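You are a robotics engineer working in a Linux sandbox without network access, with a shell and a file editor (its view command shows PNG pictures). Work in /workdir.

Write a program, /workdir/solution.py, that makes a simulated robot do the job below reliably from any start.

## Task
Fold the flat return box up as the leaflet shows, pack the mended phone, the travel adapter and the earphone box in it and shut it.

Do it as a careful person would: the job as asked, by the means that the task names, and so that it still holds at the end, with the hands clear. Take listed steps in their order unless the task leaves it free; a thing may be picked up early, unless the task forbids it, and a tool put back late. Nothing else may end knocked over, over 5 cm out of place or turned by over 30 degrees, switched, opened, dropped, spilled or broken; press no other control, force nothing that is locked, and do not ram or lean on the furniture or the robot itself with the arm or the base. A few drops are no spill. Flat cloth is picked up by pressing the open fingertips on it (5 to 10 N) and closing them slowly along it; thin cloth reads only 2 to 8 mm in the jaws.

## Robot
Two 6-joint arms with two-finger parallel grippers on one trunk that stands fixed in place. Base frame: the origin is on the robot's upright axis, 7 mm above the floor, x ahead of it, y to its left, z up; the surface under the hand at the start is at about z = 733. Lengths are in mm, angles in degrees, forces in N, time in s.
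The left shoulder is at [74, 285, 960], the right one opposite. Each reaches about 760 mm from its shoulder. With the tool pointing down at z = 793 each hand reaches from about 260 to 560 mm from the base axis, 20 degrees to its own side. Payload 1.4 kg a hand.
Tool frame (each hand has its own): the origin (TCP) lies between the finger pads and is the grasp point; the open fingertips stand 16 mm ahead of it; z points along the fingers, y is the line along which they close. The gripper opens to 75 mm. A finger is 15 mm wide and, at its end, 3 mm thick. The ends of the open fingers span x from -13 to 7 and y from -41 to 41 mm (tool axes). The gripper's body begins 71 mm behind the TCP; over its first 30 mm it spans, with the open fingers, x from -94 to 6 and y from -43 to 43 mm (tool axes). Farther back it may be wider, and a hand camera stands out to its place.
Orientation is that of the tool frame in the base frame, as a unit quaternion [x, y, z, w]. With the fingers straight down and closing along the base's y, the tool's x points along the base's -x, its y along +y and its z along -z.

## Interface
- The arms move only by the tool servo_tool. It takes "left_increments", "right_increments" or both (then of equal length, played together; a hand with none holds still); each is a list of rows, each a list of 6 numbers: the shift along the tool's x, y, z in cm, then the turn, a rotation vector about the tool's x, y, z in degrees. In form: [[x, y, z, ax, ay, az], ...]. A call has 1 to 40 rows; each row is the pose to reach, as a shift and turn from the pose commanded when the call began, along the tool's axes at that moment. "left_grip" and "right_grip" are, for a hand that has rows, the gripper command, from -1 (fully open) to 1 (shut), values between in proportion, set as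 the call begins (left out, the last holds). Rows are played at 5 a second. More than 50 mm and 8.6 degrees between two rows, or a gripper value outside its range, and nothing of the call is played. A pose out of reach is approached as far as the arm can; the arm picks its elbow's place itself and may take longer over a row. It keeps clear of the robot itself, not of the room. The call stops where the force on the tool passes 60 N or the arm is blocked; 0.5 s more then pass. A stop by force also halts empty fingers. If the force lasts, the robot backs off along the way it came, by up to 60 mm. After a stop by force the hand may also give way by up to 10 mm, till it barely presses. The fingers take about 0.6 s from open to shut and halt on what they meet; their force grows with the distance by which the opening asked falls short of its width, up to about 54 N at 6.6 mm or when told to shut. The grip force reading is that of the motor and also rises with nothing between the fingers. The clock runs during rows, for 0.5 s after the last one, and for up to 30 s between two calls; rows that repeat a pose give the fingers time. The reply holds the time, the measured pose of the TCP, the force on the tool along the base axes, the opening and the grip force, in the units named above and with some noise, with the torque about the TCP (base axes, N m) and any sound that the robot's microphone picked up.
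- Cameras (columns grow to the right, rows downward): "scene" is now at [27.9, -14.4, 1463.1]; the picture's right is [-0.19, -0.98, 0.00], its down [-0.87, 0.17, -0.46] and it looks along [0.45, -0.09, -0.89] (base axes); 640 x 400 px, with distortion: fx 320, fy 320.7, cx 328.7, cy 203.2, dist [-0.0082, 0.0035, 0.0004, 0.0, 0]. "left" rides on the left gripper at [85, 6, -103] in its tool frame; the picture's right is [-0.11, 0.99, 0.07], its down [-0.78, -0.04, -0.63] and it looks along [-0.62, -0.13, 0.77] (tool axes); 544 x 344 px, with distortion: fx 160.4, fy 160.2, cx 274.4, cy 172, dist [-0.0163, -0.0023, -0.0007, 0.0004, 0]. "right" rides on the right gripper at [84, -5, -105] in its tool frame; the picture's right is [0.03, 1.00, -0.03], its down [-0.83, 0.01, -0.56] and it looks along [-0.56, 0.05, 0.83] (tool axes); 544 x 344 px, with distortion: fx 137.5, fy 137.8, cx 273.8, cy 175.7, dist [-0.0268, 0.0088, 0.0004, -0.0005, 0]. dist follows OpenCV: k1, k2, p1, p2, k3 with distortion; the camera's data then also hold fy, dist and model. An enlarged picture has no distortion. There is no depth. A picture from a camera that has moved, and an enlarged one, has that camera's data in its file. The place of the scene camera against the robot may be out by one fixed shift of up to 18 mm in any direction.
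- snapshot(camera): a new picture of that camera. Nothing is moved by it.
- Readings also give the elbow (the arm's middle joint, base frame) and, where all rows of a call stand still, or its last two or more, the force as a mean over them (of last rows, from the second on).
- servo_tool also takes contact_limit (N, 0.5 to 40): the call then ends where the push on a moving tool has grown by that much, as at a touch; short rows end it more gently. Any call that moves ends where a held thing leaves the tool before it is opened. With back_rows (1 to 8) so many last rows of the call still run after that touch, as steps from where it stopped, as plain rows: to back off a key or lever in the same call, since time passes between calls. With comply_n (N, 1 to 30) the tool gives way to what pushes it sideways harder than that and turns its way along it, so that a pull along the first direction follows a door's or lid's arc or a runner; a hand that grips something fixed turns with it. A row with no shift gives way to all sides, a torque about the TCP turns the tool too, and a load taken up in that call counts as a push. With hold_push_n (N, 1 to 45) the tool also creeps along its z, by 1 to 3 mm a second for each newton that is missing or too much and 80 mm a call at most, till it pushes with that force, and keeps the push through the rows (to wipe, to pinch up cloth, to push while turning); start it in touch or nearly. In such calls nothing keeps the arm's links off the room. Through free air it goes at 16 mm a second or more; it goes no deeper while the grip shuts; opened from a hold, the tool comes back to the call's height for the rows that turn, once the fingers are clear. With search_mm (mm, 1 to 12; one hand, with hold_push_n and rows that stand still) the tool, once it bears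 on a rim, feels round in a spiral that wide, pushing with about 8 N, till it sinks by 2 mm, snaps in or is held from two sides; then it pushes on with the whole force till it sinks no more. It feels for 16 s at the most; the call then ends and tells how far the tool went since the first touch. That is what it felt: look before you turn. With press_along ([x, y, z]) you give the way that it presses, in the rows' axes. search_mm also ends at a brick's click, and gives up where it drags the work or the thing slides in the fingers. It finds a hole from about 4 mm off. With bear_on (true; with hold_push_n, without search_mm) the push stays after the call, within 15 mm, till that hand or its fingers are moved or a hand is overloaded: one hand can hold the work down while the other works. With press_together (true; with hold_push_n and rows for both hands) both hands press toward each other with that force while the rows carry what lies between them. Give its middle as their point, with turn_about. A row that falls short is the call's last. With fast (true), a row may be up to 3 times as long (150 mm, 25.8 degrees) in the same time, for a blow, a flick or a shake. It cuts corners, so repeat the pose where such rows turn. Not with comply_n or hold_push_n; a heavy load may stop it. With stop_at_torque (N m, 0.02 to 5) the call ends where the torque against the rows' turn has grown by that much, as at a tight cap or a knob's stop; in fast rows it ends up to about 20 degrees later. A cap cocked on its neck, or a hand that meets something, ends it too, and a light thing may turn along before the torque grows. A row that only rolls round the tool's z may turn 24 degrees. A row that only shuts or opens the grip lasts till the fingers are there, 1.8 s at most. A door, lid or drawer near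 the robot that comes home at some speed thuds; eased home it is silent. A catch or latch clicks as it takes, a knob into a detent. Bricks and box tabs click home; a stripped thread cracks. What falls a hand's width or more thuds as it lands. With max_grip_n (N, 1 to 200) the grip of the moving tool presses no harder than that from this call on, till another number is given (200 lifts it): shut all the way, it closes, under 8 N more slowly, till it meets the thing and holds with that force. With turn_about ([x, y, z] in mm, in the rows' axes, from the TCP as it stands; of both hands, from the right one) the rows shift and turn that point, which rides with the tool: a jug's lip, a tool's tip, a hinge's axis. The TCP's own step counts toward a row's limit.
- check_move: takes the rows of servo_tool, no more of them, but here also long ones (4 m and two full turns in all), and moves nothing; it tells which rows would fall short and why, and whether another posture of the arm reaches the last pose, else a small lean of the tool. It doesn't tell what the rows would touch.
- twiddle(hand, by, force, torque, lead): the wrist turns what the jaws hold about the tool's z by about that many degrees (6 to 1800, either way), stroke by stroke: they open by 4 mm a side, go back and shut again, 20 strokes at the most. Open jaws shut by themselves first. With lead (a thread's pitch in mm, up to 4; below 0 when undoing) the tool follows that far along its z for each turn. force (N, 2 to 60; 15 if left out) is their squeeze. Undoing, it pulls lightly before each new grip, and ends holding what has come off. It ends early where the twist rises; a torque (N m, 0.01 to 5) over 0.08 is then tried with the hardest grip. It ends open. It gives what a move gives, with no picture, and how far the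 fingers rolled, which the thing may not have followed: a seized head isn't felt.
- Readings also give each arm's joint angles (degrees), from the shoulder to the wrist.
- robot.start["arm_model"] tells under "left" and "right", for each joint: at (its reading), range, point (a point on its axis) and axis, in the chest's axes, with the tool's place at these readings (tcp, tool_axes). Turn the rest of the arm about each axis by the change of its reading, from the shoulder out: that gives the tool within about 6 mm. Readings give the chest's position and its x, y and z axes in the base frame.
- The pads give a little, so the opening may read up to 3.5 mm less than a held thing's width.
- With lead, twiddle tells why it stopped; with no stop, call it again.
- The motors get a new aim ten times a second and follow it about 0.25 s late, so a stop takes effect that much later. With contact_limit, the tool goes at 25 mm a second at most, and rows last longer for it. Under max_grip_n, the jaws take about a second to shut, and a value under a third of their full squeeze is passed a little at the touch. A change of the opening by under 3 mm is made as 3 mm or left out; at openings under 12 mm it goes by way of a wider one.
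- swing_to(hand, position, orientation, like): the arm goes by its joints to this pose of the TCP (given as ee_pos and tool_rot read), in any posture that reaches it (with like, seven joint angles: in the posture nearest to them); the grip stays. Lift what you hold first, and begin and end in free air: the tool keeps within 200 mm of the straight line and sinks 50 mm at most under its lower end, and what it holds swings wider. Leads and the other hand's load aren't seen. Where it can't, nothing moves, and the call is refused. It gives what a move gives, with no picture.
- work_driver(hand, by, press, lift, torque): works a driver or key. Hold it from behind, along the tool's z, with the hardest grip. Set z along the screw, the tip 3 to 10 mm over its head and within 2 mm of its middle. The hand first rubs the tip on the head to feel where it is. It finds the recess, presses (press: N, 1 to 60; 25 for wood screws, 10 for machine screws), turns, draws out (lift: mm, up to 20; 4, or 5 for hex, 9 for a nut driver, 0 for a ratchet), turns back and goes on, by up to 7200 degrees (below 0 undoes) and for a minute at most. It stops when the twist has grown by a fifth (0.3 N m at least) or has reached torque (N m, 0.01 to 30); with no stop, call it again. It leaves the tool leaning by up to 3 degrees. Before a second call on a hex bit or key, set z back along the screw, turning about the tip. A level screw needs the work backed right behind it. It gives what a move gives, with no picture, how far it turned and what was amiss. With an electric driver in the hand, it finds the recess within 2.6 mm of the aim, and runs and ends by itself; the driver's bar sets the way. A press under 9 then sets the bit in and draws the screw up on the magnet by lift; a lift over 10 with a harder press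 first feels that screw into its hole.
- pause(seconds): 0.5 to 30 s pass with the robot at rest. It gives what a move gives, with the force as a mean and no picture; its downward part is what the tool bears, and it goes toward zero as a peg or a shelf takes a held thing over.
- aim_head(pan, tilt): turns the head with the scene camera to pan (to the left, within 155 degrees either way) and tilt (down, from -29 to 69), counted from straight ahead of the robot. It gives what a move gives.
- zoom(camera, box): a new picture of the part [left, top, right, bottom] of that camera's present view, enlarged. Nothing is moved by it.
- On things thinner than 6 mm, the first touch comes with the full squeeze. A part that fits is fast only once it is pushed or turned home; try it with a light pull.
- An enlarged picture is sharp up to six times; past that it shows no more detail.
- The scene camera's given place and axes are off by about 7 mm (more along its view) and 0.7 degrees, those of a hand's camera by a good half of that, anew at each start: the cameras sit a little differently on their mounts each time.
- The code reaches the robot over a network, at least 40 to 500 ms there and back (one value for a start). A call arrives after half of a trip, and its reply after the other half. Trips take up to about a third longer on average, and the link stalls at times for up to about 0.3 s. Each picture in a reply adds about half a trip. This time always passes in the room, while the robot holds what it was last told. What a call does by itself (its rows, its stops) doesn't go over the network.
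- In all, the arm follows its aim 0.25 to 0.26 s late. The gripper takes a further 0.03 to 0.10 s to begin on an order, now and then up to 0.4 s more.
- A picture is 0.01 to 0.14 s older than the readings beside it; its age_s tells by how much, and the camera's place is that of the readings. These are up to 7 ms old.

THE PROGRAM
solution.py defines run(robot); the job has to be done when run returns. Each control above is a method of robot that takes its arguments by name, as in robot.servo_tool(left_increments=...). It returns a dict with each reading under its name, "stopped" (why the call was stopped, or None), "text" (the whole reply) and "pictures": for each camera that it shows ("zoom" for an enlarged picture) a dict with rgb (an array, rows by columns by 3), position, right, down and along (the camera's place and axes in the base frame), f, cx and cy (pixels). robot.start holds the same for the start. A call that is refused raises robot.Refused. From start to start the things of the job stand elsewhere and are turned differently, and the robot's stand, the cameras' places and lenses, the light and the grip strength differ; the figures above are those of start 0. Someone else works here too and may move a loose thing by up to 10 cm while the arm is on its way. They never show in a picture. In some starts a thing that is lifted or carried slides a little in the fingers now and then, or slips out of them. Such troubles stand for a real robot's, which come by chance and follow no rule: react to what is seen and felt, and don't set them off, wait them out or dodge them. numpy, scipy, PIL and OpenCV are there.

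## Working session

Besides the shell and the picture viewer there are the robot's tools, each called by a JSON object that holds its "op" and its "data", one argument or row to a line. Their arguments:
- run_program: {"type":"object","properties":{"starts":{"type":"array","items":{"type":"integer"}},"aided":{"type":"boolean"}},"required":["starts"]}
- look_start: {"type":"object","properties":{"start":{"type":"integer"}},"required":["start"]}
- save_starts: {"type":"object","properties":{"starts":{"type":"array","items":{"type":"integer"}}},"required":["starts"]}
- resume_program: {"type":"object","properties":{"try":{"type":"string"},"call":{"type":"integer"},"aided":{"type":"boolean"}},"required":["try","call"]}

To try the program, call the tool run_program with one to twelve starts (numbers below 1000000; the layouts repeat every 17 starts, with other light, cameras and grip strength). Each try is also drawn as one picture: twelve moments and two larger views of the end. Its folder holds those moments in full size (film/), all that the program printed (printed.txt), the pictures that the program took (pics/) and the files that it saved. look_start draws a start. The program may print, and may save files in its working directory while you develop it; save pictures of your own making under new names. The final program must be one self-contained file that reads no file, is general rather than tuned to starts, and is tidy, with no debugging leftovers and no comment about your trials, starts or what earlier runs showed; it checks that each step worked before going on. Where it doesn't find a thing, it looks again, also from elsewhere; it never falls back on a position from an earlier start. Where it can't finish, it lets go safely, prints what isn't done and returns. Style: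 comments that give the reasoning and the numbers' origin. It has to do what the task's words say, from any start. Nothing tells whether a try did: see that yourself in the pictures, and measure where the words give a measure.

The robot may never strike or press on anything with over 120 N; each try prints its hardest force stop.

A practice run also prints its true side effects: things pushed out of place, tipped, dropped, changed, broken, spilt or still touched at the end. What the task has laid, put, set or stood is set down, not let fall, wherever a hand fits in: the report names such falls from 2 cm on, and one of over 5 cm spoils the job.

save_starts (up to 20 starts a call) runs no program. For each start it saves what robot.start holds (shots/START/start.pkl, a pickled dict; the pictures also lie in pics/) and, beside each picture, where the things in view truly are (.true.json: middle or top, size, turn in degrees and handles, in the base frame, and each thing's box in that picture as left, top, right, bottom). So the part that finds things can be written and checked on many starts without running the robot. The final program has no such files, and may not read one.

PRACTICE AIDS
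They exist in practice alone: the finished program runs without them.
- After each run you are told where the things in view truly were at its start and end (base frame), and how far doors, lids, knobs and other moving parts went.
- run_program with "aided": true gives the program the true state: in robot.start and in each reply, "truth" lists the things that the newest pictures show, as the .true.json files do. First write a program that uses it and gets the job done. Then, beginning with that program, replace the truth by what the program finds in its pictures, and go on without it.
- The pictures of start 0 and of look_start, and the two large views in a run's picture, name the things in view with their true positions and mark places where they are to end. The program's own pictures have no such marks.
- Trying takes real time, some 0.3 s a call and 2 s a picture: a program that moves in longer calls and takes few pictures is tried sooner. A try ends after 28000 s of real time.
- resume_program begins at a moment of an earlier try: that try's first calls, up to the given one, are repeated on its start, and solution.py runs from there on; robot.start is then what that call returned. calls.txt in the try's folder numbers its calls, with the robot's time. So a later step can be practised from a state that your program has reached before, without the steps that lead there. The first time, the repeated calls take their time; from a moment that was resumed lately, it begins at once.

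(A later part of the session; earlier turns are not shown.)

```bash
cd /workdir && cat src/job.py && cat exp/e12.py
```

```text
# ---------------------------------------------------------------- the job
HOLD = 36.0          # N on the card: with a friction of 0.45 on the table it withstands the prying finger


def attitude(heading, lean_x=0.0, lean_y=0.0, sign=1):
    """Tool axes with the camera side toward heading and the hand leaning toward +x, +y; sign -1 mirrors in y."""
    return rotv(np.radians([-sign * lean_y, lean_x, 0])) @ rot(EZ, sign * (heading - 180)) @ DOWN


def shifted(t, by):
    return pose(t[:3, :3], t[:3, 3] + by)


class Job:
    def __init__(self, rig):
        self.rig = rig
        self.box = np.eye(4)
        self.angles = {name: 0.0 for name in FOLDS}

    def at(self, axes, point, tip=TIP):
        """The tool pose that puts its point tip at a point of the box frame."""
        return self.box @ pose(axes, np.asarray(point, float) - axes @ np.asarray(tip, float))

    def along(self, vector):
        return self.box[:3, :3] @ np.asarray(vector, float)

    def tip(self, arm):
        return apply(inv(self.box) @ arm.now, TIP)

    def travel(self, targets, height=90.0, grip=None):
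        """Up, across with the fingertips at least so high over the table, and down to the targets."""
        paths = {}
        for arm, target in targets.items():
            ends = [shifted(t, EZ * max(0.0, self.box[2, 3] + height - apply(t, TIP)[2])) for t in (arm.goal, target)]
            paths[arm] = ends + [target]
        self.rig.move(paths, speed=160, push={arm: np.zeros(3) for arm in targets},
                      grip=None if grip is None else {arm: grip for arm in targets}, dwell=1)

    def let_up(self, arm, by=(0, 0, 30)):
        """Take the push off where the hand is, then move away."""
        here = arm.stay()
        self.rig.move({arm: [here, shifted(here, self.along(by))]}, push={arm: np.zeros(3)}, speed=70)
        if arm.adrift:
            self.rig.anchor(arm)

    def hold(self, arm, x, y, heading=125):
        """Pin the floor panel down with shut fingertips, the hand leaning out of the other's way."""
        axes = attitude(heading, 5 if -20 < x < 100 else -10, 28, arm.sign)
        other = self.rig.other(arm)
        self.travel({arm: self.at(axes, (x, arm.sign * y, 30)),
                     other: self.at(attitude(180, 0, 15, other.sign), (-20, other.sign * 160, 90))}, grip=0)
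        self.rig.move({arm: self.at(axes, (x, arm.sign * y, 0))}, speed=45)
        self.rig.move({arm: arm.now}, push={arm: HOLD * self.along((0, -0.3 * arm.sign, -1))}, dwell=1)
        self.say("hold", arm)  # DEV

    def pry(self, arm, heading, edge, inward, crease, top, push, lift, lean=(0, 0), pitch=0):
        """Raise a flat panel: a fingertip presses against its cut edge and takes it up by friction."""
        rig, holder = self.rig, self.rig.other(arm)
        edge, inward = np.array([*edge, 0.0]), np.array([*inward, 0.0])
        axes = rot(np.cross(inward, EZ), 2.5) @ attitude(heading, pitch, lean[0], arm.sign)
        self.travel({arm: self.at(axes, edge - 9 * inward + 25 * EZ)}, height=65, grip=0)
        rig.move({arm: self.at(axes, edge - 9 * inward - 2 * EZ)}, speed=40, dwell=1)
        brace = HOLD * self.along((0, -0.15 * holder.sign, -1)) - self.along(0.6 * push * inward)
        rig.move({arm: shifted(arm.stay(), self.along(2 * inward - EZ)), holder: holder.goal},
                 push={arm: self.along(4 * inward - 8 * EZ), holder: brace})
        rig.move({arm: arm.goal}, grip={arm: 14}, dwell=4)
        self.say("open", arm)  # DEV
        start = self.tip(arm)
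        arm.stay()
        _, point, axis, _ = PANELS[crease]
        path, forces = [self.at(axes, start + inward)], [self.along(push * inward - 7 * EZ)]
        for angle in np.r_[0.5, 2, 5, np.arange(10, top + 1, 5)]:
            turn = turn_about(axis, (*point, 0), angle)
            tilt = (lean[1] - lean[0]) * np.clip((angle - 10) / (top - 10), 0, 1)
            path.append(self.at(rot(EX, -arm.sign * tilt) @ axes, start + apply(turn, edge) - edge))
            fade = np.interp(angle, (5, 20, 55), (1, 0.6, 0.4))
            forces.append(self.along(turn[:3, :3] @ (fade * push * inward + lift * min(1.0, 0.1 + angle / 22) * EZ)))
        for k in range(0, len(path), 3):
            rig.move({arm: path[k:k + 3]}, push={arm: forces[k:k + 3]}, speed=60)
        self.say("pry", arm)  # DEV
        self.let_up(arm, turn[:3, :3] @ (-22 * inward - 8 * EZ))
        self.say("let go", arm)  # DEV

    def fold_side(self, arm):
        s, name = arm.sign, arm.name + " side"
        if self.angles[name] < 15:
            self.pry(arm, 180, (0, s * 140.6), (0, -s), name, 45, 10.0, 5.5)

        def place(angle, radius=31.0):
            return self.at(attitude(180, 0, np.clip(65 - 0.3 * angle, 20, 35), s),
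                           (0, s * HALF_Y, CARD / 2) + rot(EX, s * angle) @ (0, s * radius, -3))
        self.travel({arm: place(9, 62)}, height=0)
        steps = [(12, 42, 0, 0), (25, 35, 4, 3), (45, 31, 3, 5), (70, 30, 1, 6), (95, 30, 1, 6), (115, 30, 1, 6.5), (138, 30, 1, 7)]
        self.rig.move({arm: [place(a, r) for a, r, _, _ in steps]},
                      push={arm: [self.along(rot(EX, s * a) @ (0, -s * inward, turning)) for a, _, inward, turning in steps]}, speed=45)
        self.say("side", arm)  # DEV
        self.rig.take(self.rig.robot.pause(seconds=10))
        self.rig.move({arm: [place(110), place(80), place(50, 35), place(40, 60)]}, push={arm: np.zeros(3)}, speed=70)
        self.say("side free", arm)  # DEV

    def fold_ear(self, arm, end):
        s, e = arm.sign, -1 if end == "front" else 1
        side, name = arm.name + " side", f"{arm.name} {end} ear"
        path, forces = [], []
        for angle in (-35, 0, 25, 50, 75, 100, 118, 135):
            part = np.clip(angle / 100, 0, 1)
            axes = attitude(50, 0, 22 - 12 * part, s) if e < 0 else attitude(180 - 45 * part, -20, 25 - 10 * part, s)
            panel = panel_poses({side: self.angles[side] - 6 * part, name: angle * (1 if e < 0 else 0.92)})[name]
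            path.append(self.at(axes, apply(panel, (e * 106, s * 120, -5))))
            forces.append(self.along(panel[:3, 2] * 2.0 * (angle > 0)))
        self.travel({arm: path[0]}, height=80)
        self.rig.move({arm: path[1:]}, push={arm: forces[1:]}, speed=70, dwell=1)
        self.say("ear", arm)  # DEV
        self.rig.take(self.rig.robot.pause(seconds=5))
        self.rig.move({arm: path[-3:1:-1]}, push={arm: np.zeros(3)}, speed=90)
        self.say("ear free", arm)  # DEV

    def raise_front(self, arm):
        self.pry(arm, 90, (-176, arm.sign * 54), (1, 0), "front", 50, 13.0, 4.0, (10, 25))

    def roll_front(self, arm):
        rig, s = self.rig, arm.sign
        y = s * 55

        def place(x, z, width, lean=0.0):
            # The finger on the box's inner side does the pushing.
            return self.at(attitude(90, lean, 25, s), (x, y, z), (0, s * width / 2, 16))
        self.travel({arm: place(-192, 8, 0, -15)}, height=0 if self.tip(arm)[0] < -145 else 70, grip=0)
        path = [(-170, 8, -18), (-155, 35, -20), (-128, 58, -20), (-100, 74, -20)]
        rig.move({arm: [place(x, z, 0, lean) for x, z, lean in path]}, push={arm: self.along((3, 0, 0))}, speed=60)
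        self.say("front up", arm)  # DEV
        for x, z, width, lean, force in ((-85, 82, 30, -20, (2, 0, 0)), (-68, 86, 64, -20, (3, 0, 0)), (-50, 86, 64, -18, (3, 0, -1)),
                                         (-36, 76, 64, -16, (3, 0, -4)), (-29, 62, 64, -14, (3, 0, -6)), (-29, 47, 58, -10, (3, 0, -9)),
                                         (-34, 35, 45, -6, (3, 0, -10)), (-43, 25, 32, -3, (4, 0, -10)), (-54, 20, 21, 0, (4, 0, -8)),
                                         (-64, 18, 9, 0, (4, 0, -8))):
            rig.move({arm: place(x, z, width, lean)}, push={arm: self.along(force)}, grip={arm: width}, speed=45)
        self.say("roll", arm)  # DEV
        presser = rig.other(arm)
        rig.move({arm: arm.stay()}, push={arm: -7 * EZ})
        self.let_up(presser)
        axes = attitude(180, 0, 20, -s)
        self.travel({presser: self.at(axes, (-67, -s * 50, 68))}, height=80)
        self.say("above", presser)  # DEV
        rig.move({presser: self.at(axes, (-67, -s * 50, 52))}, speed=35)
        for force in (10, 20, 30, 42):
            rig.move({presser: presser.goal}, push={presser: -force * EZ}, dwell=1)
            self.say("press", presser)  # DEV
        self.pic()  # DEV
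        self.let_up(presser)
        self.say("pressed", presser)  # DEV
        rig.move({arm: arm.stay()}, push={arm: np.zeros(3)})
        rig.move({arm: arm.goal}, grip={arm: 40}, dwell=2)
        self.let_up(arm, (0, 0, 70))
        self.say("off", arm)  # DEV
        self.pic()  # DEV

    def fold_wing(self, arm, top=160):
        s, name = arm.sign, arm.name + " wing"
        if self.angles[name] < 15:
            self.pry(arm, 180, (182, s * 127.7), (0, -s), name, 55, 12.0, 5.5, pitch=-10)

        def place(angle, radius=27.0):
            return self.at(attitude(180, -12, np.clip(65 - 0.3 * angle, 20, 35), s),
                           (195, s * 87.2, CARD / 2) + rot(EX, s * angle) @ (0, s * radius, -3))
        self.travel({arm: place(9, 55)}, height=0)
        steps = [(12, 36, 0, 0), (25, 30, 4, 3), (45, 27, 3, 5), (70, 27, 1, 5), (95, 27, 1, 5), (115, 27, 1, 5), (138, 27, 1, 5), (top, 27, 0, 5)]
        self.rig.move({arm: [place(a, r) for a, r, _, _ in steps]},
                      push={arm: [self.along(rot(EX, s * a) @ (0, -s * inward, turning)) for a, _, inward, turning in steps]}, speed=45)
        self.say("wing", arm)  # DEV
        self.rig.move({arm: [place(110), place(80), place(50, 35), place(40, 60)]}, push={arm: np.zeros(3)}, speed=70)
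        self.say("wing free", arm)  # DEV

    def fold_flap(self, arm):
        s = arm.sign
        if self.angles["flap"] < 12:
            self.pry(arm, 90, (293.5, s * 58), (-1, 0), "flap", 55, 15.0, 6.5, (30, 30), pitch=-3)

        def place(angle, radius=40.0):
            return self.at(attitude(110, -6, 30, s), rot(-EY, angle) @ (radius, 0, 0) + (260.5, s * 55, -9.5))
        self.travel({arm: place(18, 54)}, height=55, grip=0)
        steps = [(22, 0, 0), (30, 4, 3), (45, 3, 4), (70, 1, 4), (100, 0, 4)]
        self.rig.move({arm: [place(a) for a, _, _ in steps]},
                      push={arm: [self.along(rot(-EY, a) @ (-inward, 0, turning)) for a, inward, turning in steps]}, speed=45)
        self.say("flap", arm)  # DEV
        self.rig.move({arm: [place(70), place(40, 55)]}, push={arm: np.zeros(3)}, speed=70)
        self.say("flap free", arm)  # DEV

    def on_flap(self, arm, back, lid, flap, overlap, away=0.0):
        """The pose with the fingers reaching so far over the flap's end, on its outer side."""
        s, slope = arm.sign, back + lid + flap
        panel = panel_poses({"back": back, "lid": lid, "flap": flap})["flap"]
        axes = attitude(95, np.interp(slope, (90, 150, 200, 250), (-18, -15, -15, -30)), 30, s)
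        # The flank bears on the edge at first; once the flap leans forward, the tip bears on its face.
        flank = self.at(axes, apply(panel, (293.5, s * 15, 0)) + away * EX, (0, -s * (2.5 + 0.27 * overlap), 16 - overlap))
        tip = self.at(axes, apply(panel, (293.5 - overlap, s * 5, -4 - away)))
        return blend(flank, tip, np.clip((slope - 115) / 20, 0, 1))

    def swing_lid(self, arm, angles, overlap):
        """Hook over the flap's end and draw the lid through these pairs of back wall and lid angles."""
        now, flap = (self.angles["back"], self.angles["lid"]), self.angles["flap"]
        target = self.on_flap(arm, *now, flap, overlap, 15)
        self.travel({arm: target}, height=apply(inv(self.box) @ target, TIP)[2] + overlap + 25, grip=0)
        self.rig.move({arm: self.on_flap(arm, *now, flap, overlap, -4)}, push={arm: self.along((-2, 0, 0))}, speed=50, dwell=1)
        self.say("hook", arm)  # DEV
        angles = [a for a in angles if sum(a) > sum(now) + 8]
        forces = [self.along(rot(-EY, sum(a)) @ (np.interp(sum(a), (0, 60), (-3.5, -1)), 0, 1.4)) for a in angles]
        self.rig.move({arm: [self.on_flap(arm, *a, flap + 8, overlap) for a in angles]}, push={arm: forces}, speed=50)
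        self.say("swing", arm)  # DEV

    def raise_back(self, arm):
        self.swing_lid(arm, [(10, 0), (25, 0), (40, 0), (55, 2), (70, 5), (90, 10), (92, 25)], 25)
        self.rig.take(self.rig.robot.pause(seconds=10))
        flap = self.angles["flap"]
        self.rig.move({arm: [self.on_flap(arm, *a, flap, 25, away) for *a, away in ((85, 12, 0), (60, 10, 0), (45, 10, 15))]}, push={arm: np.zeros(3)})
        self.say("back free", arm)  # DEV

    def plant(self, arm, x, lean):
        """Stand the shut fingers on the table as a stop for the box."""
        axes = attitude(90, lean, 35, arm.sign)
        self.travel({arm: self.at(axes, (x, arm.sign * 3, 15))}, height=75, grip=0)
        self.rig.move({arm: self.at(axes, (x, arm.sign * 3, 1))}, speed=35, dwell=1)
        self.rig.move({arm: arm.stay()}, push={arm: -12 * EZ}, dwell=1)
        self.say("stop", arm)  # DEV

    def shut(self, arm):
        rig, s, stop = self.rig, arm.sign, self.rig.other(arm)
        self.plant(stop, -80, -16)
        self.swing_lid(arm, [(60, 12), (75, 15), (88, 20), (90, 32), (90, 45)], 16)
        rig.move({arm: arm.stay()}, push={arm: -2.5 * EZ})
        self.let_up(stop, (-8, 0, 25))
        axes = attitude(90, 0, 35, -s)
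        rig.move({stop: [self.at(axes, p) for p in ((-85, -s * 150, 60), (110, -s * 150, 75), (110, -s * 40, 75))]})
        self.say("round", arm)  # DEV
        self.pic(half=150)  # DEV
        self.plant(stop, 98, 0)
        bias = np.zeros(3)
        for lid, flap in ((52, 68), (57, 82), (61, 96), (65, 106), (73, 106), (81, 104)):
            true_look(self)  # DEV
            poses = panel_poses({"back": 90, "lid": lid, "flap": flap})
            levers = [apply(poses["flap"], (277.5, 0, 0)) - apply(poses[n], (*PANELS[n][1], 1.5)) for n in ("lid", "flap")]
            fx, fz = np.linalg.solve([[-r[2], r[0]] for r in levers], (220, 190 * np.clip((flap - 50) / 50, 0, 1)))
            target = self.on_flap(arm, 90, lid, flap, 16)
            for _ in range(3):
                rig.move({arm: target}, push={arm: self.along((fx, 0, fz)) + bias}, speed=35, dwell=1)
                lack = apply(target, TIP) - apply(arm.now, TIP)
                self.say("tuck %d %d lack %s" % (lid, flap, np.round(lack)), arm)  # DEV
                if np.linalg.norm(lack) < 4:
                    break
                bias = np.clip(bias + 0.2 * lack, -5, 5)
        self.pic(half=130)  # DEV
        self.let_up(arm, (-25, 0, 8))
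        self.say("tucked", arm)  # DEV
        axes = attitude(110, -10, 30, s)
        self.travel({arm: self.at(axes, (-42, s * 5, 85))}, height=90)
        rig.move({arm: self.at(axes, (-42, s * 5, 50))}, push={arm: -6 * EZ}, speed=30, dwell=1)
        self.say("down", arm)  # DEV
        rig.move({arm: arm.stay()}, push={arm: -20 * EZ}, dwell=2)
        rig.take(rig.robot.pause(seconds=15))
        self.say("press", arm)  # DEV
        self.let_up(arm, (0, 0, 70))
        self.pic(half=130)  # DEV
        self.say("free", arm)  # DEV
        rig.take(rig.robot.pause(seconds=20))  # DEV
        self.say("later", arm)  # DEV

def main(robot):
    G=begin(robot); L,R=G.arms; J=Job(G); true_look(J)
    def look(p=(50,0,30),half=170,**k): J.pic(p,half); true_look(J); J.say('look'); DRY and J.angles.update(k)
    if J.angles['flap']<30:
        J.fold_flap(L); look((230,0,10),80,flap=50)
        if J.angles['flap']<30: return
        J.let_up(R); J.hold(R,-15,20,95); J.raise_back(L); J.let_up(R); look((150,0,130),80)
        drag(J,pose(np.eye(3),(420,-10,J.box[2,3])),50); true_look(J); look((150,0,130),80,flap=50,back=42,lid=12); checkpoint(G,'up')
        if J.angles['back']<35: return
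    J.shut(L)
```

```bash
cd /workdir && cat src/arm.py && cat exp/aid.py && cat exp/base2.py && cat src/dev.py && cat mk.sh sh.sh
```

```text
# ---------------------------------------------------------------- arms
DOWN = np.diag([-1.0, 1.0, -1.0])            # fingers straight down, closing along y
TIP = np.array([0.0, 0.0, 16.0])             # the fingertips in the tool frame
OPEN = 75.0
# The joints act as springs (N m per radian): a lead of J^T F / stiffness gives the force F within a fifth.
STIFFNESS = np.array([80, 80, 80, 10, 10, 10.0])
# Degrees by which a joint trails its aim through friction; first guess, refined from each free move.
FRICTION = np.array([0.3, 1.15, 0.9, 0.7, 0.55, 0.55])
# Expected size of the reading's errors: joint zeros (degrees), place of the arm's foot (mm), camera mount
# (mm, degrees) and sag (degrees per N m).
ERROR_SIZE = np.r_[[1, 1, 1, 4, 3, 3], [15] * 3, [3] * 3, [0.4] * 3, [0.01, 0.15, 0.15, 0.7, 1, 0.1]]
ERROR_MEAN = np.r_[np.zeros(15), [0, 0.06, 0.05, 0.5, 0.9, 0]]


class Failed(Exception):
    """A step that could not be done."""


class Arm:
    """One arm: maps true poses to the motors' readings, and keeps track of what it was told."""

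    adrift = False       # after a stop the commanded pose is known only to some millimetres

    def __init__(self, name, start):
        self.name = name
        self.sign = 1 if name == "left" else -1
        self.kin = Kinematics(start["arm_model"][name], np.array(start["chest position"]))
        self.errors = ERROR_MEAN.copy()
        self.sightings = []
        self.read(start)
        self.mount = inv(self.reading) @ View(start["pictures"][name]).given
        self.commanded = self.reading
        self.q_goal = self.q.copy()
        self.slide = np.zeros(6)             # -1..1: the way each joint last moved
        self.push = np.zeros(3)              # force that the fingertips are asked to exert
        self.trim = np.zeros(6)
        self.lag_sums = np.tile(np.diag([3.0, 6.0]), (6, 1, 1)), np.c_[3.0 * FRICTION, np.zeros(6)]

    def read(self, reply):
        self.reading = pose(Rotation.from_quat(reply[self.name + "_tool_rot"]).as_matrix(), reply[self.name + "_ee_pos"])
        q = np.array(reply[self.name + "_joint angles"], float)[REAL]
        # The angles are rounded to 0.1 degrees; the position reading is finer.
        t, j = self.kin.jacobian(q)
        j = np.radians(j[:3])
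        self.q = q + j.T @ np.linalg.solve(j @ j.T + 3 * np.eye(3), self.reading[:3, 3] - t[:3, 3])
        self.force = np.array(reply[self.name + "_force"], float)
        self.width = float(reply[self.name + "_width"])

    def gravity(self, q):
        """Rough torque of the arm's own weight on each joint (N m); only its shape matters."""
        t, p, a = self.kin.chain(q)
        centres = np.array([p[0], (p[1] + p[2]) / 2, (p[2] + p[3]) / 2, p[4], p[5], apply(t, (-44, 0, -95))])
        mass = np.array([0, 1.5, 1.0, 0.45, 0.4, 0.6])
        moment = np.cumsum((centres * mass[:, None])[::-1], 0)[::-1] - p * np.cumsum(mass[::-1])[::-1, None]
        return 0.00981 * (moment[:, 0] * a[:, 1] - moment[:, 1] * a[:, 0])

    def true_pose(self, q, errors=None, load=None):
        e = self.errors if errors is None else errors
        t = self.kin.forward(q + e[:6] + e[15:] * (self.gravity(q) if load is None else load))
        t[:3, 3] += e[6:9]
        return t

    def solve(self, target, near=None):
        """Motor angles that truly put the tool at the target, or None."""
        near = self.q_goal if near is None else near
        q = self.kin.inverse(pose(target[:3, :3], target[:3, 3] - self.errors[6:9]), near + self.errors[:6])
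        return None if q is None else q - self.errors[:6] - self.errors[15:] * self.gravity(q - self.errors[:6])

    def reach(self, target, near):
        """Like solve, but far out the fingers point outward as much as it takes to keep the elbow bent."""
        tip = apply(target, TIP)
        across = np.cross(tip - self.kin.point[0], EZ)
        for tilt in np.arange(0, 40, 1.5):
            q = self.solve(turn_about(across, tip, tilt) @ target, near)
            if q is not None and q[2] > 38:
                return q
        return None

    def margin(self, q):
        """Degrees to the nearest joint stop, by the reading or in truth."""
        return -90.0 if q is None else min(self.kin.margin(q), self.kin.margin(q + self.errors[:6]))

    @property
    def now(self):
        return self.true_pose(self.q)

    @property
    def goal(self):
        return self.true_pose(self.q_goal)

    def stay(self):
        """Take the place where the arm has come to rest as its goal."""
        self.q_goal = self.q.copy()
        return self.now

    def camera(self, q):
        return self.true_pose(q) @ self.mount @ twist(self.errors[9:15])

    def lag(self):
        """Per joint: degrees lost to friction, and a constant lag."""
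        return np.linalg.solve(self.lag_sums[0], self.lag_sums[1][..., None])[..., 0].T

    def friction_scale(self, q):
        """The shoulder's friction grows with its load, by about 8 percent per N m."""
        scale = np.ones(6)
        scale[1] = 1 + 0.08 * (abs(self.gravity(q)[1]) - 10)
        return scale

    def aim(self, q, push):
        """Take q as the next goal; returns the pose to command so that the arm gets there despite friction."""
        self.slide = np.clip(self.slide + (q - self.q_goal) / 0.15, -1, 1)
        self.q_goal, self.push = q, push
        t, j = self.kin.jacobian(q)
        torque = (j[:3].T @ push + j[3:].T @ np.cross(t[:3, :3] @ TIP, push)) / 1000
        friction, constant = self.lag()
        self.q_aim = q + friction * self.friction_scale(q) * self.slide + constant + self.trim \
            + np.degrees(torque / STIFFNESS)
        self.q_aim = np.clip(self.q_aim, self.kin.range[:, 0] + 0.7, self.kin.range[:, 1] - 0.7)
        return self.kin.forward(self.q_aim)

    def learn_friction(self, moved):
        """After a move through free air, what the joints still lack is their friction."""
        x = np.c_[self.slide * self.friction_scale(self.q), np.ones(6)]
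        use = moved & (np.abs(self.q - self.q_goal) < 1.2)
        self.lag_sums[0][use] += (x[:, :, None] * x[:, None, :])[use]
        self.lag_sums[1][use] += (x * (self.q_aim - self.q)[:, None])[use]

    def calibrate(self):
        """Fit the errors to all sightings (motor angles, true camera pose, its covariance)."""
        loads = [self.gravity(s[0]) for s in self.sightings]
        # The joints' play (about 0.7 mm, 0.15 degrees at the camera) adds to each picture's own uncertainty.
        play = np.diag([0.7] * 3 + [0.15] * 3) ** 2
        white = [np.linalg.inv(np.linalg.cholesky(s[2] + play)) for s in self.sightings]

        def residuals(z):
            e = ERROR_MEAN + z * ERROR_SIZE
            mount = self.mount @ twist(e[9:15])
            d = [inv(s[1]) @ self.true_pose(s[0], e, g) @ mount for s, g in zip(self.sightings, loads)]
            return np.array([w @ np.r_[t[:3, 3], np.degrees(cv2.Rodrigues(t[:3, :3])[0].ravel())] for w, t in zip(white, d)])

        z = (self.errors - ERROR_MEAN) / ERROR_SIZE
        for turn in range(5):
            r = residuals(z)
            weight = np.repeat(1 / (1 + (r ** 2).sum(1) / (1e6 if turn < 2 else 30)), 6)
            j = np.stack([(residuals(z + 0.01 * e) - r).ravel() / 0.01 for e in np.eye(len(z))], 1)
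            z = z - np.linalg.solve(j.T @ (j * weight[:, None]) + np.eye(len(z)), j.T @ (weight * r.ravel()) + z)
        self.errors = ERROR_MEAN + z * ERROR_SIZE
        return np.sqrt((residuals(z) ** 2).mean(1))


class Rig:
    """Both arms and the cameras."""

    carrying = False

    def __init__(self, robot):
        self.robot = robot
        self.left, self.right = Arm("left", robot.start), Arm("right", robot.start)
        self.arms = (self.left, self.right)
        self.heard = ""

    def other(self, arm):
        return self.right if arm is self.left else self.left

    def take(self, reply):
        for arm in self.arms:
            arm.read(reply)
        self.heard += " ".join(line for line in reply["text"].splitlines() if "sound" in line or "hear" in line)

    def play(self, aims, grips=None):
        """Send one commanded pose per row for each arm named. False if the robot stopped on the way."""
        while aims:
            count = min(40, max(len(rows) for rows in aims.values()))
            call = {}
            for arm, rows in aims.items():
                rows = (rows + rows[-1:] * count)[:count]
                steps = [inv(arm.commanded) @ t for t in rows]
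                call[arm.name + "_increments"] = [np.r_[t[:3, 3] / 10, np.degrees(rotvec_of(t[:3, :3]))].tolist() for t in steps]
                if grips and arm in grips:
                    call[arm.name + "_grip"] = float(np.clip(1 - 2 * grips[arm] / OPEN, -1, 1))
                if any(d > 48 or a > 8.3 for d, a in map(gap, [arm.commanded] + rows, rows)):
                    call["fast"] = True      # friction leads that change sign can lengthen a row
                arm.commanded = rows[-1]
            reply = self.robot.servo_tool(**call)
            self.take(reply)
            if not reply["stopped"] and not any("out of reach" in key for key in reply):
                aims = {arm: rows[count:] for arm, rows in aims.items() if len(rows) > count}
                continue
            # Any stop makes both arms take their measured poses as their commands.
            self.left.adrift = self.right.adrift = True
            if "left the tool" in str(reply["stopped"]) and not self.carrying:
                # Card that only slid between the jaws counts as a lost load: go on from that row.
                row = int((re.findall(r"row (\d+)", reply["stopped"]) or [count])[0]) - 1
                rest = {arm: aims.get(arm, [])[row:] or [arm.commanded] for arm in self.arms}
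                aims = {arm: [blend(arm.reading, rows[0], s) for s in (0.25, 0.5, 0.75)] + rows for arm, rows in rest.items()}
                for arm in self.arms:
                    arm.commanded = arm.reading
                continue
            self.robot.note("STOP", reply["stopped"], [reply[k] for k in reply if "out of reach" in k])  # DEV
            if STRICT: raise Failed("stop")  # DEV
            for arm in self.arms:
                arm.commanded, arm.q_goal, arm.push = arm.reading, arm.q.copy(), np.zeros(3)
            return False
        return True

    def move(self, paths, speed=110.0, push=None, grip=None, dwell=0, free=False):
        """Move arms through true poses at so many mm/s. paths, push and grip are dicts by arm.

        push is one force, or one for each pose of the path; it stays until another is given.
        """
        aims, moved = {}, {}
        for arm, path in paths.items():
            path = [path] if isinstance(path, np.ndarray) else list(path)
            forces = np.broadcast_to(np.asarray((push or {}).get(arm, arm.push), float), (len(path), 3))
            rows, a, fa, q = [], arm.goal, arm.push, arm.q_goal
            for b, fb in zip(path, forces):
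                distance, angle = gap(a, b)
                n = max(1, int(np.ceil(max(distance / (speed / 5), angle / 5, np.linalg.norm(fb - fa) / 4) - 0.01)))
                steps = np.arange(1.0, n + 1)
                if b is path[-1] and distance / n > 12:      # the soft arm overshoots a sudden halt
                    steps = np.r_[steps[:-1], n - 0.5, n - 0.2, n - 0.06, n]
                for s in steps / n:
                    q = arm.reach(blend(a, b, s), q)
                    if arm.kin.margin(q) < 0:
                        raise Failed(f"the {arm.name} arm cannot reach a pose")
                    rows.append((q, fa + (fb - fa) * s))
                a, fa = b, fb
            aims[arm] = rows
        for arm, rows in aims.items():
            track = np.array([arm.q_goal] + [r[0] for r in rows])
            arm.trim = np.where(np.abs(track - track[0]).max(0) > 2, 0, arm.trim)
            last = track[-1] - track[max(0, len(track) - 4)]
            moved[arm] = (np.abs(last) > 1) & ((track[-1] - track[-2]) * np.sign(last) > 0.2)
            aims[arm] = [arm.aim(*r) for r in rows + rows[-1:] * dwell]
        done = self.play(aims, grip)
        if done and free and dwell:
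            for arm in aims:
                arm.learn_friction(moved[arm])
        return done

    def settle(self, arm, within=1.5):
        """In free air: nudge the joints that rest off their goal."""
        for _ in range(3):
            if np.linalg.norm(apply(arm.now, TIP) - apply(arm.goal, TIP)) < within:
                return
            lack = arm.q_goal - arm.q
            off = np.abs(lack) > np.array([0.1, 0.1, 0.12, 0.25, 0.25, 0.5])
            same = off & (np.sign(lack) == arm.slide)
            arm.trim = np.where(same, np.clip(arm.trim + lack, -1, 1), np.where(off, 0, arm.trim))
            arm.slide = np.where(off, np.sign(lack), arm.slide)
            # A joint at rest holds half as much again as a sliding one: one row of extra lead breaks it loose.
            kick = 0.5 * FRICTION * arm.slide * off
            last = arm.aim(arm.q_goal, arm.push)
            self.play({arm: [arm.kin.forward(arm.q_aim + kick), last, last]})

    def hand_view(self, arm, box=None):
        """A picture of the hand's camera, placed by the calibrated arm."""
        if box is None:
            view = View(self.robot.snapshot(camera=arm.name)["pictures"][arm.name])
        else:
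            view = View(self.robot.zoom(camera=arm.name, box=box)["pictures"]["zoom"])
        q = arm.kin.inverse(view.given @ inv(arm.mount), arm.q)
        view.q = arm.q if q is None else q
        view.pose = arm.camera(view.q)
        return view

    def anchor(self, arm):
        """In free air: rows are relative, so restate the commanded pose by the one call that takes it whole."""
        try:
            self.take(self.robot.swing_to(hand=arm.name, position=arm.commanded[:3, 3].tolist(), like=np.insert(arm.q, 2, 0).tolist(),
                                          orientation=Rotation.from_matrix(arm.commanded[:3, :3]).as_quat().tolist()))
            arm.adrift = False
        except self.robot.Refused:
            self.robot.note("ANCHOR REFUSED")  # DEV
            pass

TN={'front':'front wall','top':'wall top','inner':'inner wall','back':'back wall','flap':'lid flap','left wing':'left lid wing','right wing':'right lid wing'}
def true_look(J,*a,**k):
    R=J.rig.robot; J.box=boxT(R)
    for n in FOLDS:
        t=R.truth.get(TN.get(n,n))
        if t: J.angles[n]=t['now']
def _say(J,tag,a=None):
    R=J.rig.robot; b=R.truth['box']; d=inv(J.box)@boxT(R); G=J.rig
    A={n:round(R.truth[n]['now']) for n in R.seen if 'now' in R.truth[n]}; old=J.__dict__.setdefault('_old',{})
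    ch=' '.join('%s=%d'%(''.join(w[0] for w in n.split()) if n!='lid' else 'lid',v) for n,v in sorted(A.items()) if v!=old.get(n,0)); old.update(A)
    I=lambda v:','.join('%.0f'%x for x in v)
    off=np.r_[d[:3,3],np.degrees(rotvec_of(d[:3,:3]))[2],b['tilt']]
    R.note(tag,*([a.name[0],I(J.tip(a)),'F',I(J.box[:3,:3].T@a.force),'w%.0f'%a.width] if a else []),ch,'BOX '+I(off) if abs(off).max()>1.5 else '',G.heard[J.__dict__.get('_h',0):]); J._h=len(G.heard)
Job.say=_say
Job.pic=lambda J,p=(0,0,30),half=170: zoom_at(J.rig,apply(J.box,p),half)
def drag(J,to,y=80):
    G=J.rig; ax={a:attitude(180,0,20,a.sign) for a in G.arms}
    J.travel({a:J.at(ax[a],(-20*(y<80),a.sign*y,30)) for a in G.arms},grip=0)
    G.move({a:J.at(ax[a],(-20*(y<80),a.sign*y,0)) for a in G.arms},speed=45)
    G.move({a:a.now for a in G.arms},push={a:(0,0,-5) for a in G.arms},dwell=1)
    P={a:[blend(J.box,to,s)@inv(J.box)@a.now for s in np.linspace(.1,1,10)] for a in G.arms}
    G.move(P,push={a:4*unit(P[a][-1][:3,3]-P[a][0][:3,3])-5*EZ for a in G.arms},speed=50,dwell=1)
    for a in G.arms: J.say('drag',a)
    if DRY: G.robot.truth['box'].update(centre=list(to[:3,3]+[0,0,1.5]),yaw=-90)
    G.move({a:[a.now,shifted(a.now,40*EZ)] for a in G.arms},push={a:(0,0,0) for a in G.arms})

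ALL=np.vstack(list(CUT_EDGES.values()))
def flat_edges(v,cam,rng):
    P=ALL[:,:3].copy(); N=ALL[:,3:]
    facing=((cam[:3,3]-P)*N).sum(1)>0
    P[:,2]=np.where(facing,1.9,3)
    u=v.project(P,cam); t=v.project(P+np.cross(EZ,N),cam)-u; n=np.c_[t[:,1],-t[:,0]]; n/=np.linalg.norm(n,axis=1)[:,None]+1e-9
    n*=np.sign(((v.project(P+N,cam)-u)*n).sum(1))[:,None]
    s=np.arange(-rng-3,rng+3.01,.5)
    pr=sample(v.rgb,u[:,None]+s[None,:,None]*n[:,None])
    f=pr[...,0]-pr[...,2]; g=f[:,:-4]-f[:,4:]; sg=s[2:-2]
    sc=g*np.exp(-.5*(sg/rng)**2); sc[:,:4]=0; sc[:,-4:]=0
    k=np.clip(sc.argmax(1),4,len(sg)-5); I=np.arange(len(k))
    w=np.clip(g[I[:,None],k[:,None]+np.arange(-4,5)]-.2*g[I,k][:,None],0,None)
    d=sg[k]+(w*np.arange(-4,5)*.5).sum(1)/(w.sum(1)+1e-9)
    out=pr[I,k+2+5]; ins=pr[I,k+2-5]
    ok=v.inside(u+d[:,None]*n,4)&v.inside(u,2)&(g[I,k]>12)&(out[:,2]>ins[:,2]*1.05)
    return P[ok],(u+d[:,None]*n)[ok],n[ok]
def flat_fit(v,cam,coarse):
    if coarse:
        f=cv2.GaussianBlur(v.rgb[...,0]-v.rgb[...,2],(0,0),2.5); best=(-1e9,)
        for roll in (-6,-3,0,3,6):
            c=cam@twist(np.array([0,0,0,0,0,roll]))
            for ax in np.arange(-14,14.1,1.4):
                for ay in np.arange(-11.2,11.3,1.4):
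                    cc=c@twist(np.array([0,0,0,ax,ay,0])); u=v.project(np.stack([ALL[::2,:3]-8*ALL[::2,3:],ALL[::2,:3]+8*ALL[::2,3:]]),cc)
                    x=sample(f,u); sc=((x[0]-x[1])*v.inside(u).all(0)).sum()
                    if sc>best[0]: best=(sc,cc)
        cam=best[1]
    for rng in (10,8,5,3,2,2):
        P,u,n=flat_edges(v,cam,rng)
        for it in range(3):
            res=lambda x:((v.project(P,cam@twist(x))-u)*n).sum(1)
            r=res(np.zeros(6)); J=np.stack([(res(e*.01)-r)/.01 for e in np.eye(6)],1)
            w=1/(1+(r/(rng*.25))**2); H=J.T@(J*w[:,None])
            cam=cam@twist(-np.linalg.solve(H+np.eye(6)*rng*rng*.01,J.T@(w*r)))
    return cam,np.linalg.inv(H+1e-6*np.eye(6))*.25,(len(r),round(float(np.median(abs(r))),2))
def boxT(robot):
    b=robot.truth['box']; return pose(rot(EZ,b['yaw']+90),np.array(b['centre'])-[0,0,1.5])
def tip(B,R,p,t=(0,0,16)):
    return B@pose(R,np.array(p,float)-R@np.array(t,float))
PARK={'left':pose(DOWN,(290,330,900)),'right':pose(DOWN,(270,-380,900))}
def calib(G,B):
    B0=pose(np.eye(3),B[:3,3])
    G.move({a:PARK[a.name] for a in G.arms},grip={a:0 for a in G.arms})
    for a in G.arms:
        s=a.sign
        for k,(p,tx,ty,roll) in enumerate([((-20,20,90),0,0,0),((-30,110,70),35,0,0),((-70,60,70),10,-25,60),((20,30,70),10,10,-70),((-40,-50,70),20,-10,20),((60,100,80),-5,5,-30),((-110,20,60),0,-20,0)]):
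            t=tip(B0,rot(EX,-s*tx)@rot(EY,ty)@rot(EZ,-s*roll)@DOWN,np.array(p)*[1,s,1])
            if a.margin(a.solve(t))<4: continue
            G.move({a:t},dwell=2,free=True); v=G.hand_view(a)
            cam,cov,ql=flat_fit(v,inv(B)@v.pose,k<2); a.sightings.append((v.q,B@cam,cov)); r=a.calibrate()
        G.robot.note(a.name,r,a.errors,a.lag())
        G.move({a:PARK[a.name]},dwell=2,free=True)
def show(G,a,tag=''):
    R=G.robot; b=R.truth['box']; Bi=inv(boxT(R)); p=apply(a.now,TIP)
    R.note(tag,a.name[0],'tip',apply(Bi,p),'e',Bi[:3,:3]@(p-apply(a.goal,TIP)),'F',Bi[:3,:3]@a.force,'w%.0f'%a.width,R.angles(),' '.join(str(int(v)) for v in b['centre']+[b['yaw'],b['tilt']]),G.heard); G.heard=''
def zoom_at(G,P,half):
    v=G.scene0; u,w_=v.project(np.array(P)); w=half*v.f[0]/((np.asarray(P)-v.pose[:3,3])@v.pose[:3,2]); h=w*0.625
    return G.robot.zoom(camera='scene',box=[int(max(0,u-w)),int(max(0,w_-h)),int(min(640,u+w)),int(min(400,w_+h))])['pictures']['zoom']
import base64,zlib
def checkpoint(G,name):
    G.take(G.robot.pause(seconds=0.5))
    st={'arms':[{k:(v if k!='kin' else v.__dict__) for k,v in a.__dict__.items()} for a in G.arms],'scene0':{k:v for k,v in G.scene0.__dict__.items() if k!='rgb'},'truth':G.robot.truth}
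    open('ck_%s.txt'%name,'w').write('\nSTATE=%r\n'%base64.b64encode(zlib.compress(pickle.dumps(st)))); G.robot.note('CHECKPOINT',name)
def begin(robot):
    if 'STATE' not in globals():
        G=Rig(robot); G.scene0=View(robot.start['pictures']['scene']); calib(G,boxT(robot)); robot.snapshot(camera='scene'); checkpoint(G,'cal'); return G
    st=pickle.loads(zlib.decompress(base64.b64decode(STATE)))
    def mk(c,d):
        o=c.__new__(c); o.__dict__.update(d); return o
    arms=[mk(Arm,{**d,'kin':mk(Kinematics,d['kin'])}) for d in st['arms']]
    robot.truth={**st['truth'],**robot.truth}
    return mk(Rig,dict(robot=robot,left=arms[0],right=arms[1],arms=tuple(arms),heard='',scene0=mk(View,st['scene0'])))

import pickle, time, traceback
class Rec:
    """dev only: records calls"""
    def __init__(s, robot):
        s.r=robot; s.start=robot.start; s.Refused=robot.Refused; s.log=[('start',{},s.strip(robot.start),None)]; s.tag=None; s.truth={}; s.upd(robot.start); s.txt=[]
    def strip(s,r):
        o={k:v for k,v in r.items() if k!='pictures'}
        o['pictures']={c:{k:v for k,v in p.items() if k!='rgb'} for c,p in r.get('pictures',{}).items()}
        return o
    def upd(s,r):
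        s.seen=set()
        for t in r.get('truth') or []:
            n=t['name'].replace('flat return box ','').replace('flat return box','box'); s.truth[n]=t; s.seen.add(n)
    def __getattr__(s,n):
        f=getattr(s.r,n)
        def g(**k):
            r=f(**k); s.log.append((n,k,s.strip(r),s.tag)); s.upd(r); return r
        return g
    def note(s,*a):
        s.txt.append('[%d] '%(len(s.log)-1)+' '.join(str(np.round(x,1).tolist()) if isinstance(x,(np.ndarray,float)) else str(x) for x in a))
    def angles(s):
        return ' '.join('%s=%.0f'%(''.join(w[0] for w in n.split()) if n!='lid' else 'lid',s.truth[n]['now']) for n in sorted(s.seen) if 'now' in s.truth[n] and abs(s.truth[n]['now'])>0.5)
    def save(s):
        pickle.dump(s.log,open('log.pkl','wb')); open('notes.txt','w').write('\n'.join(s.txt)+'\n')
def run(robot):
    global REC
    REC=Rec(robot)
    try: main(REC)
    except Exception:
        import sys; e=sys.exc_info(); REC.txt.append('EXC %r '%e[1]+' '.join(f.name+':%d'%f.lineno for f in traceback.extract_tb(e[2])))
    REC.save()
#!/bin/bash
cd /workdir
(cat src/kin.py src/model.py src/arm.py src/job.py src/dev.py exp/base2.py exp/aid.py; echo "DRY=False; STRICT=True"; cat "$@") > /workdir/solution.py
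python3 -m py_compile /workdir/solution.py
#!/bin/bash
cd /workdir; d=$(ls -d runs/*|tail -1); echo $d; cat $d/notes.txt; ls $d/pics/*zoom.png >/dev/null 2>&1 && python3 mont.py ${1:-4} ${2:-360} $d/pics/*zoom.png
```

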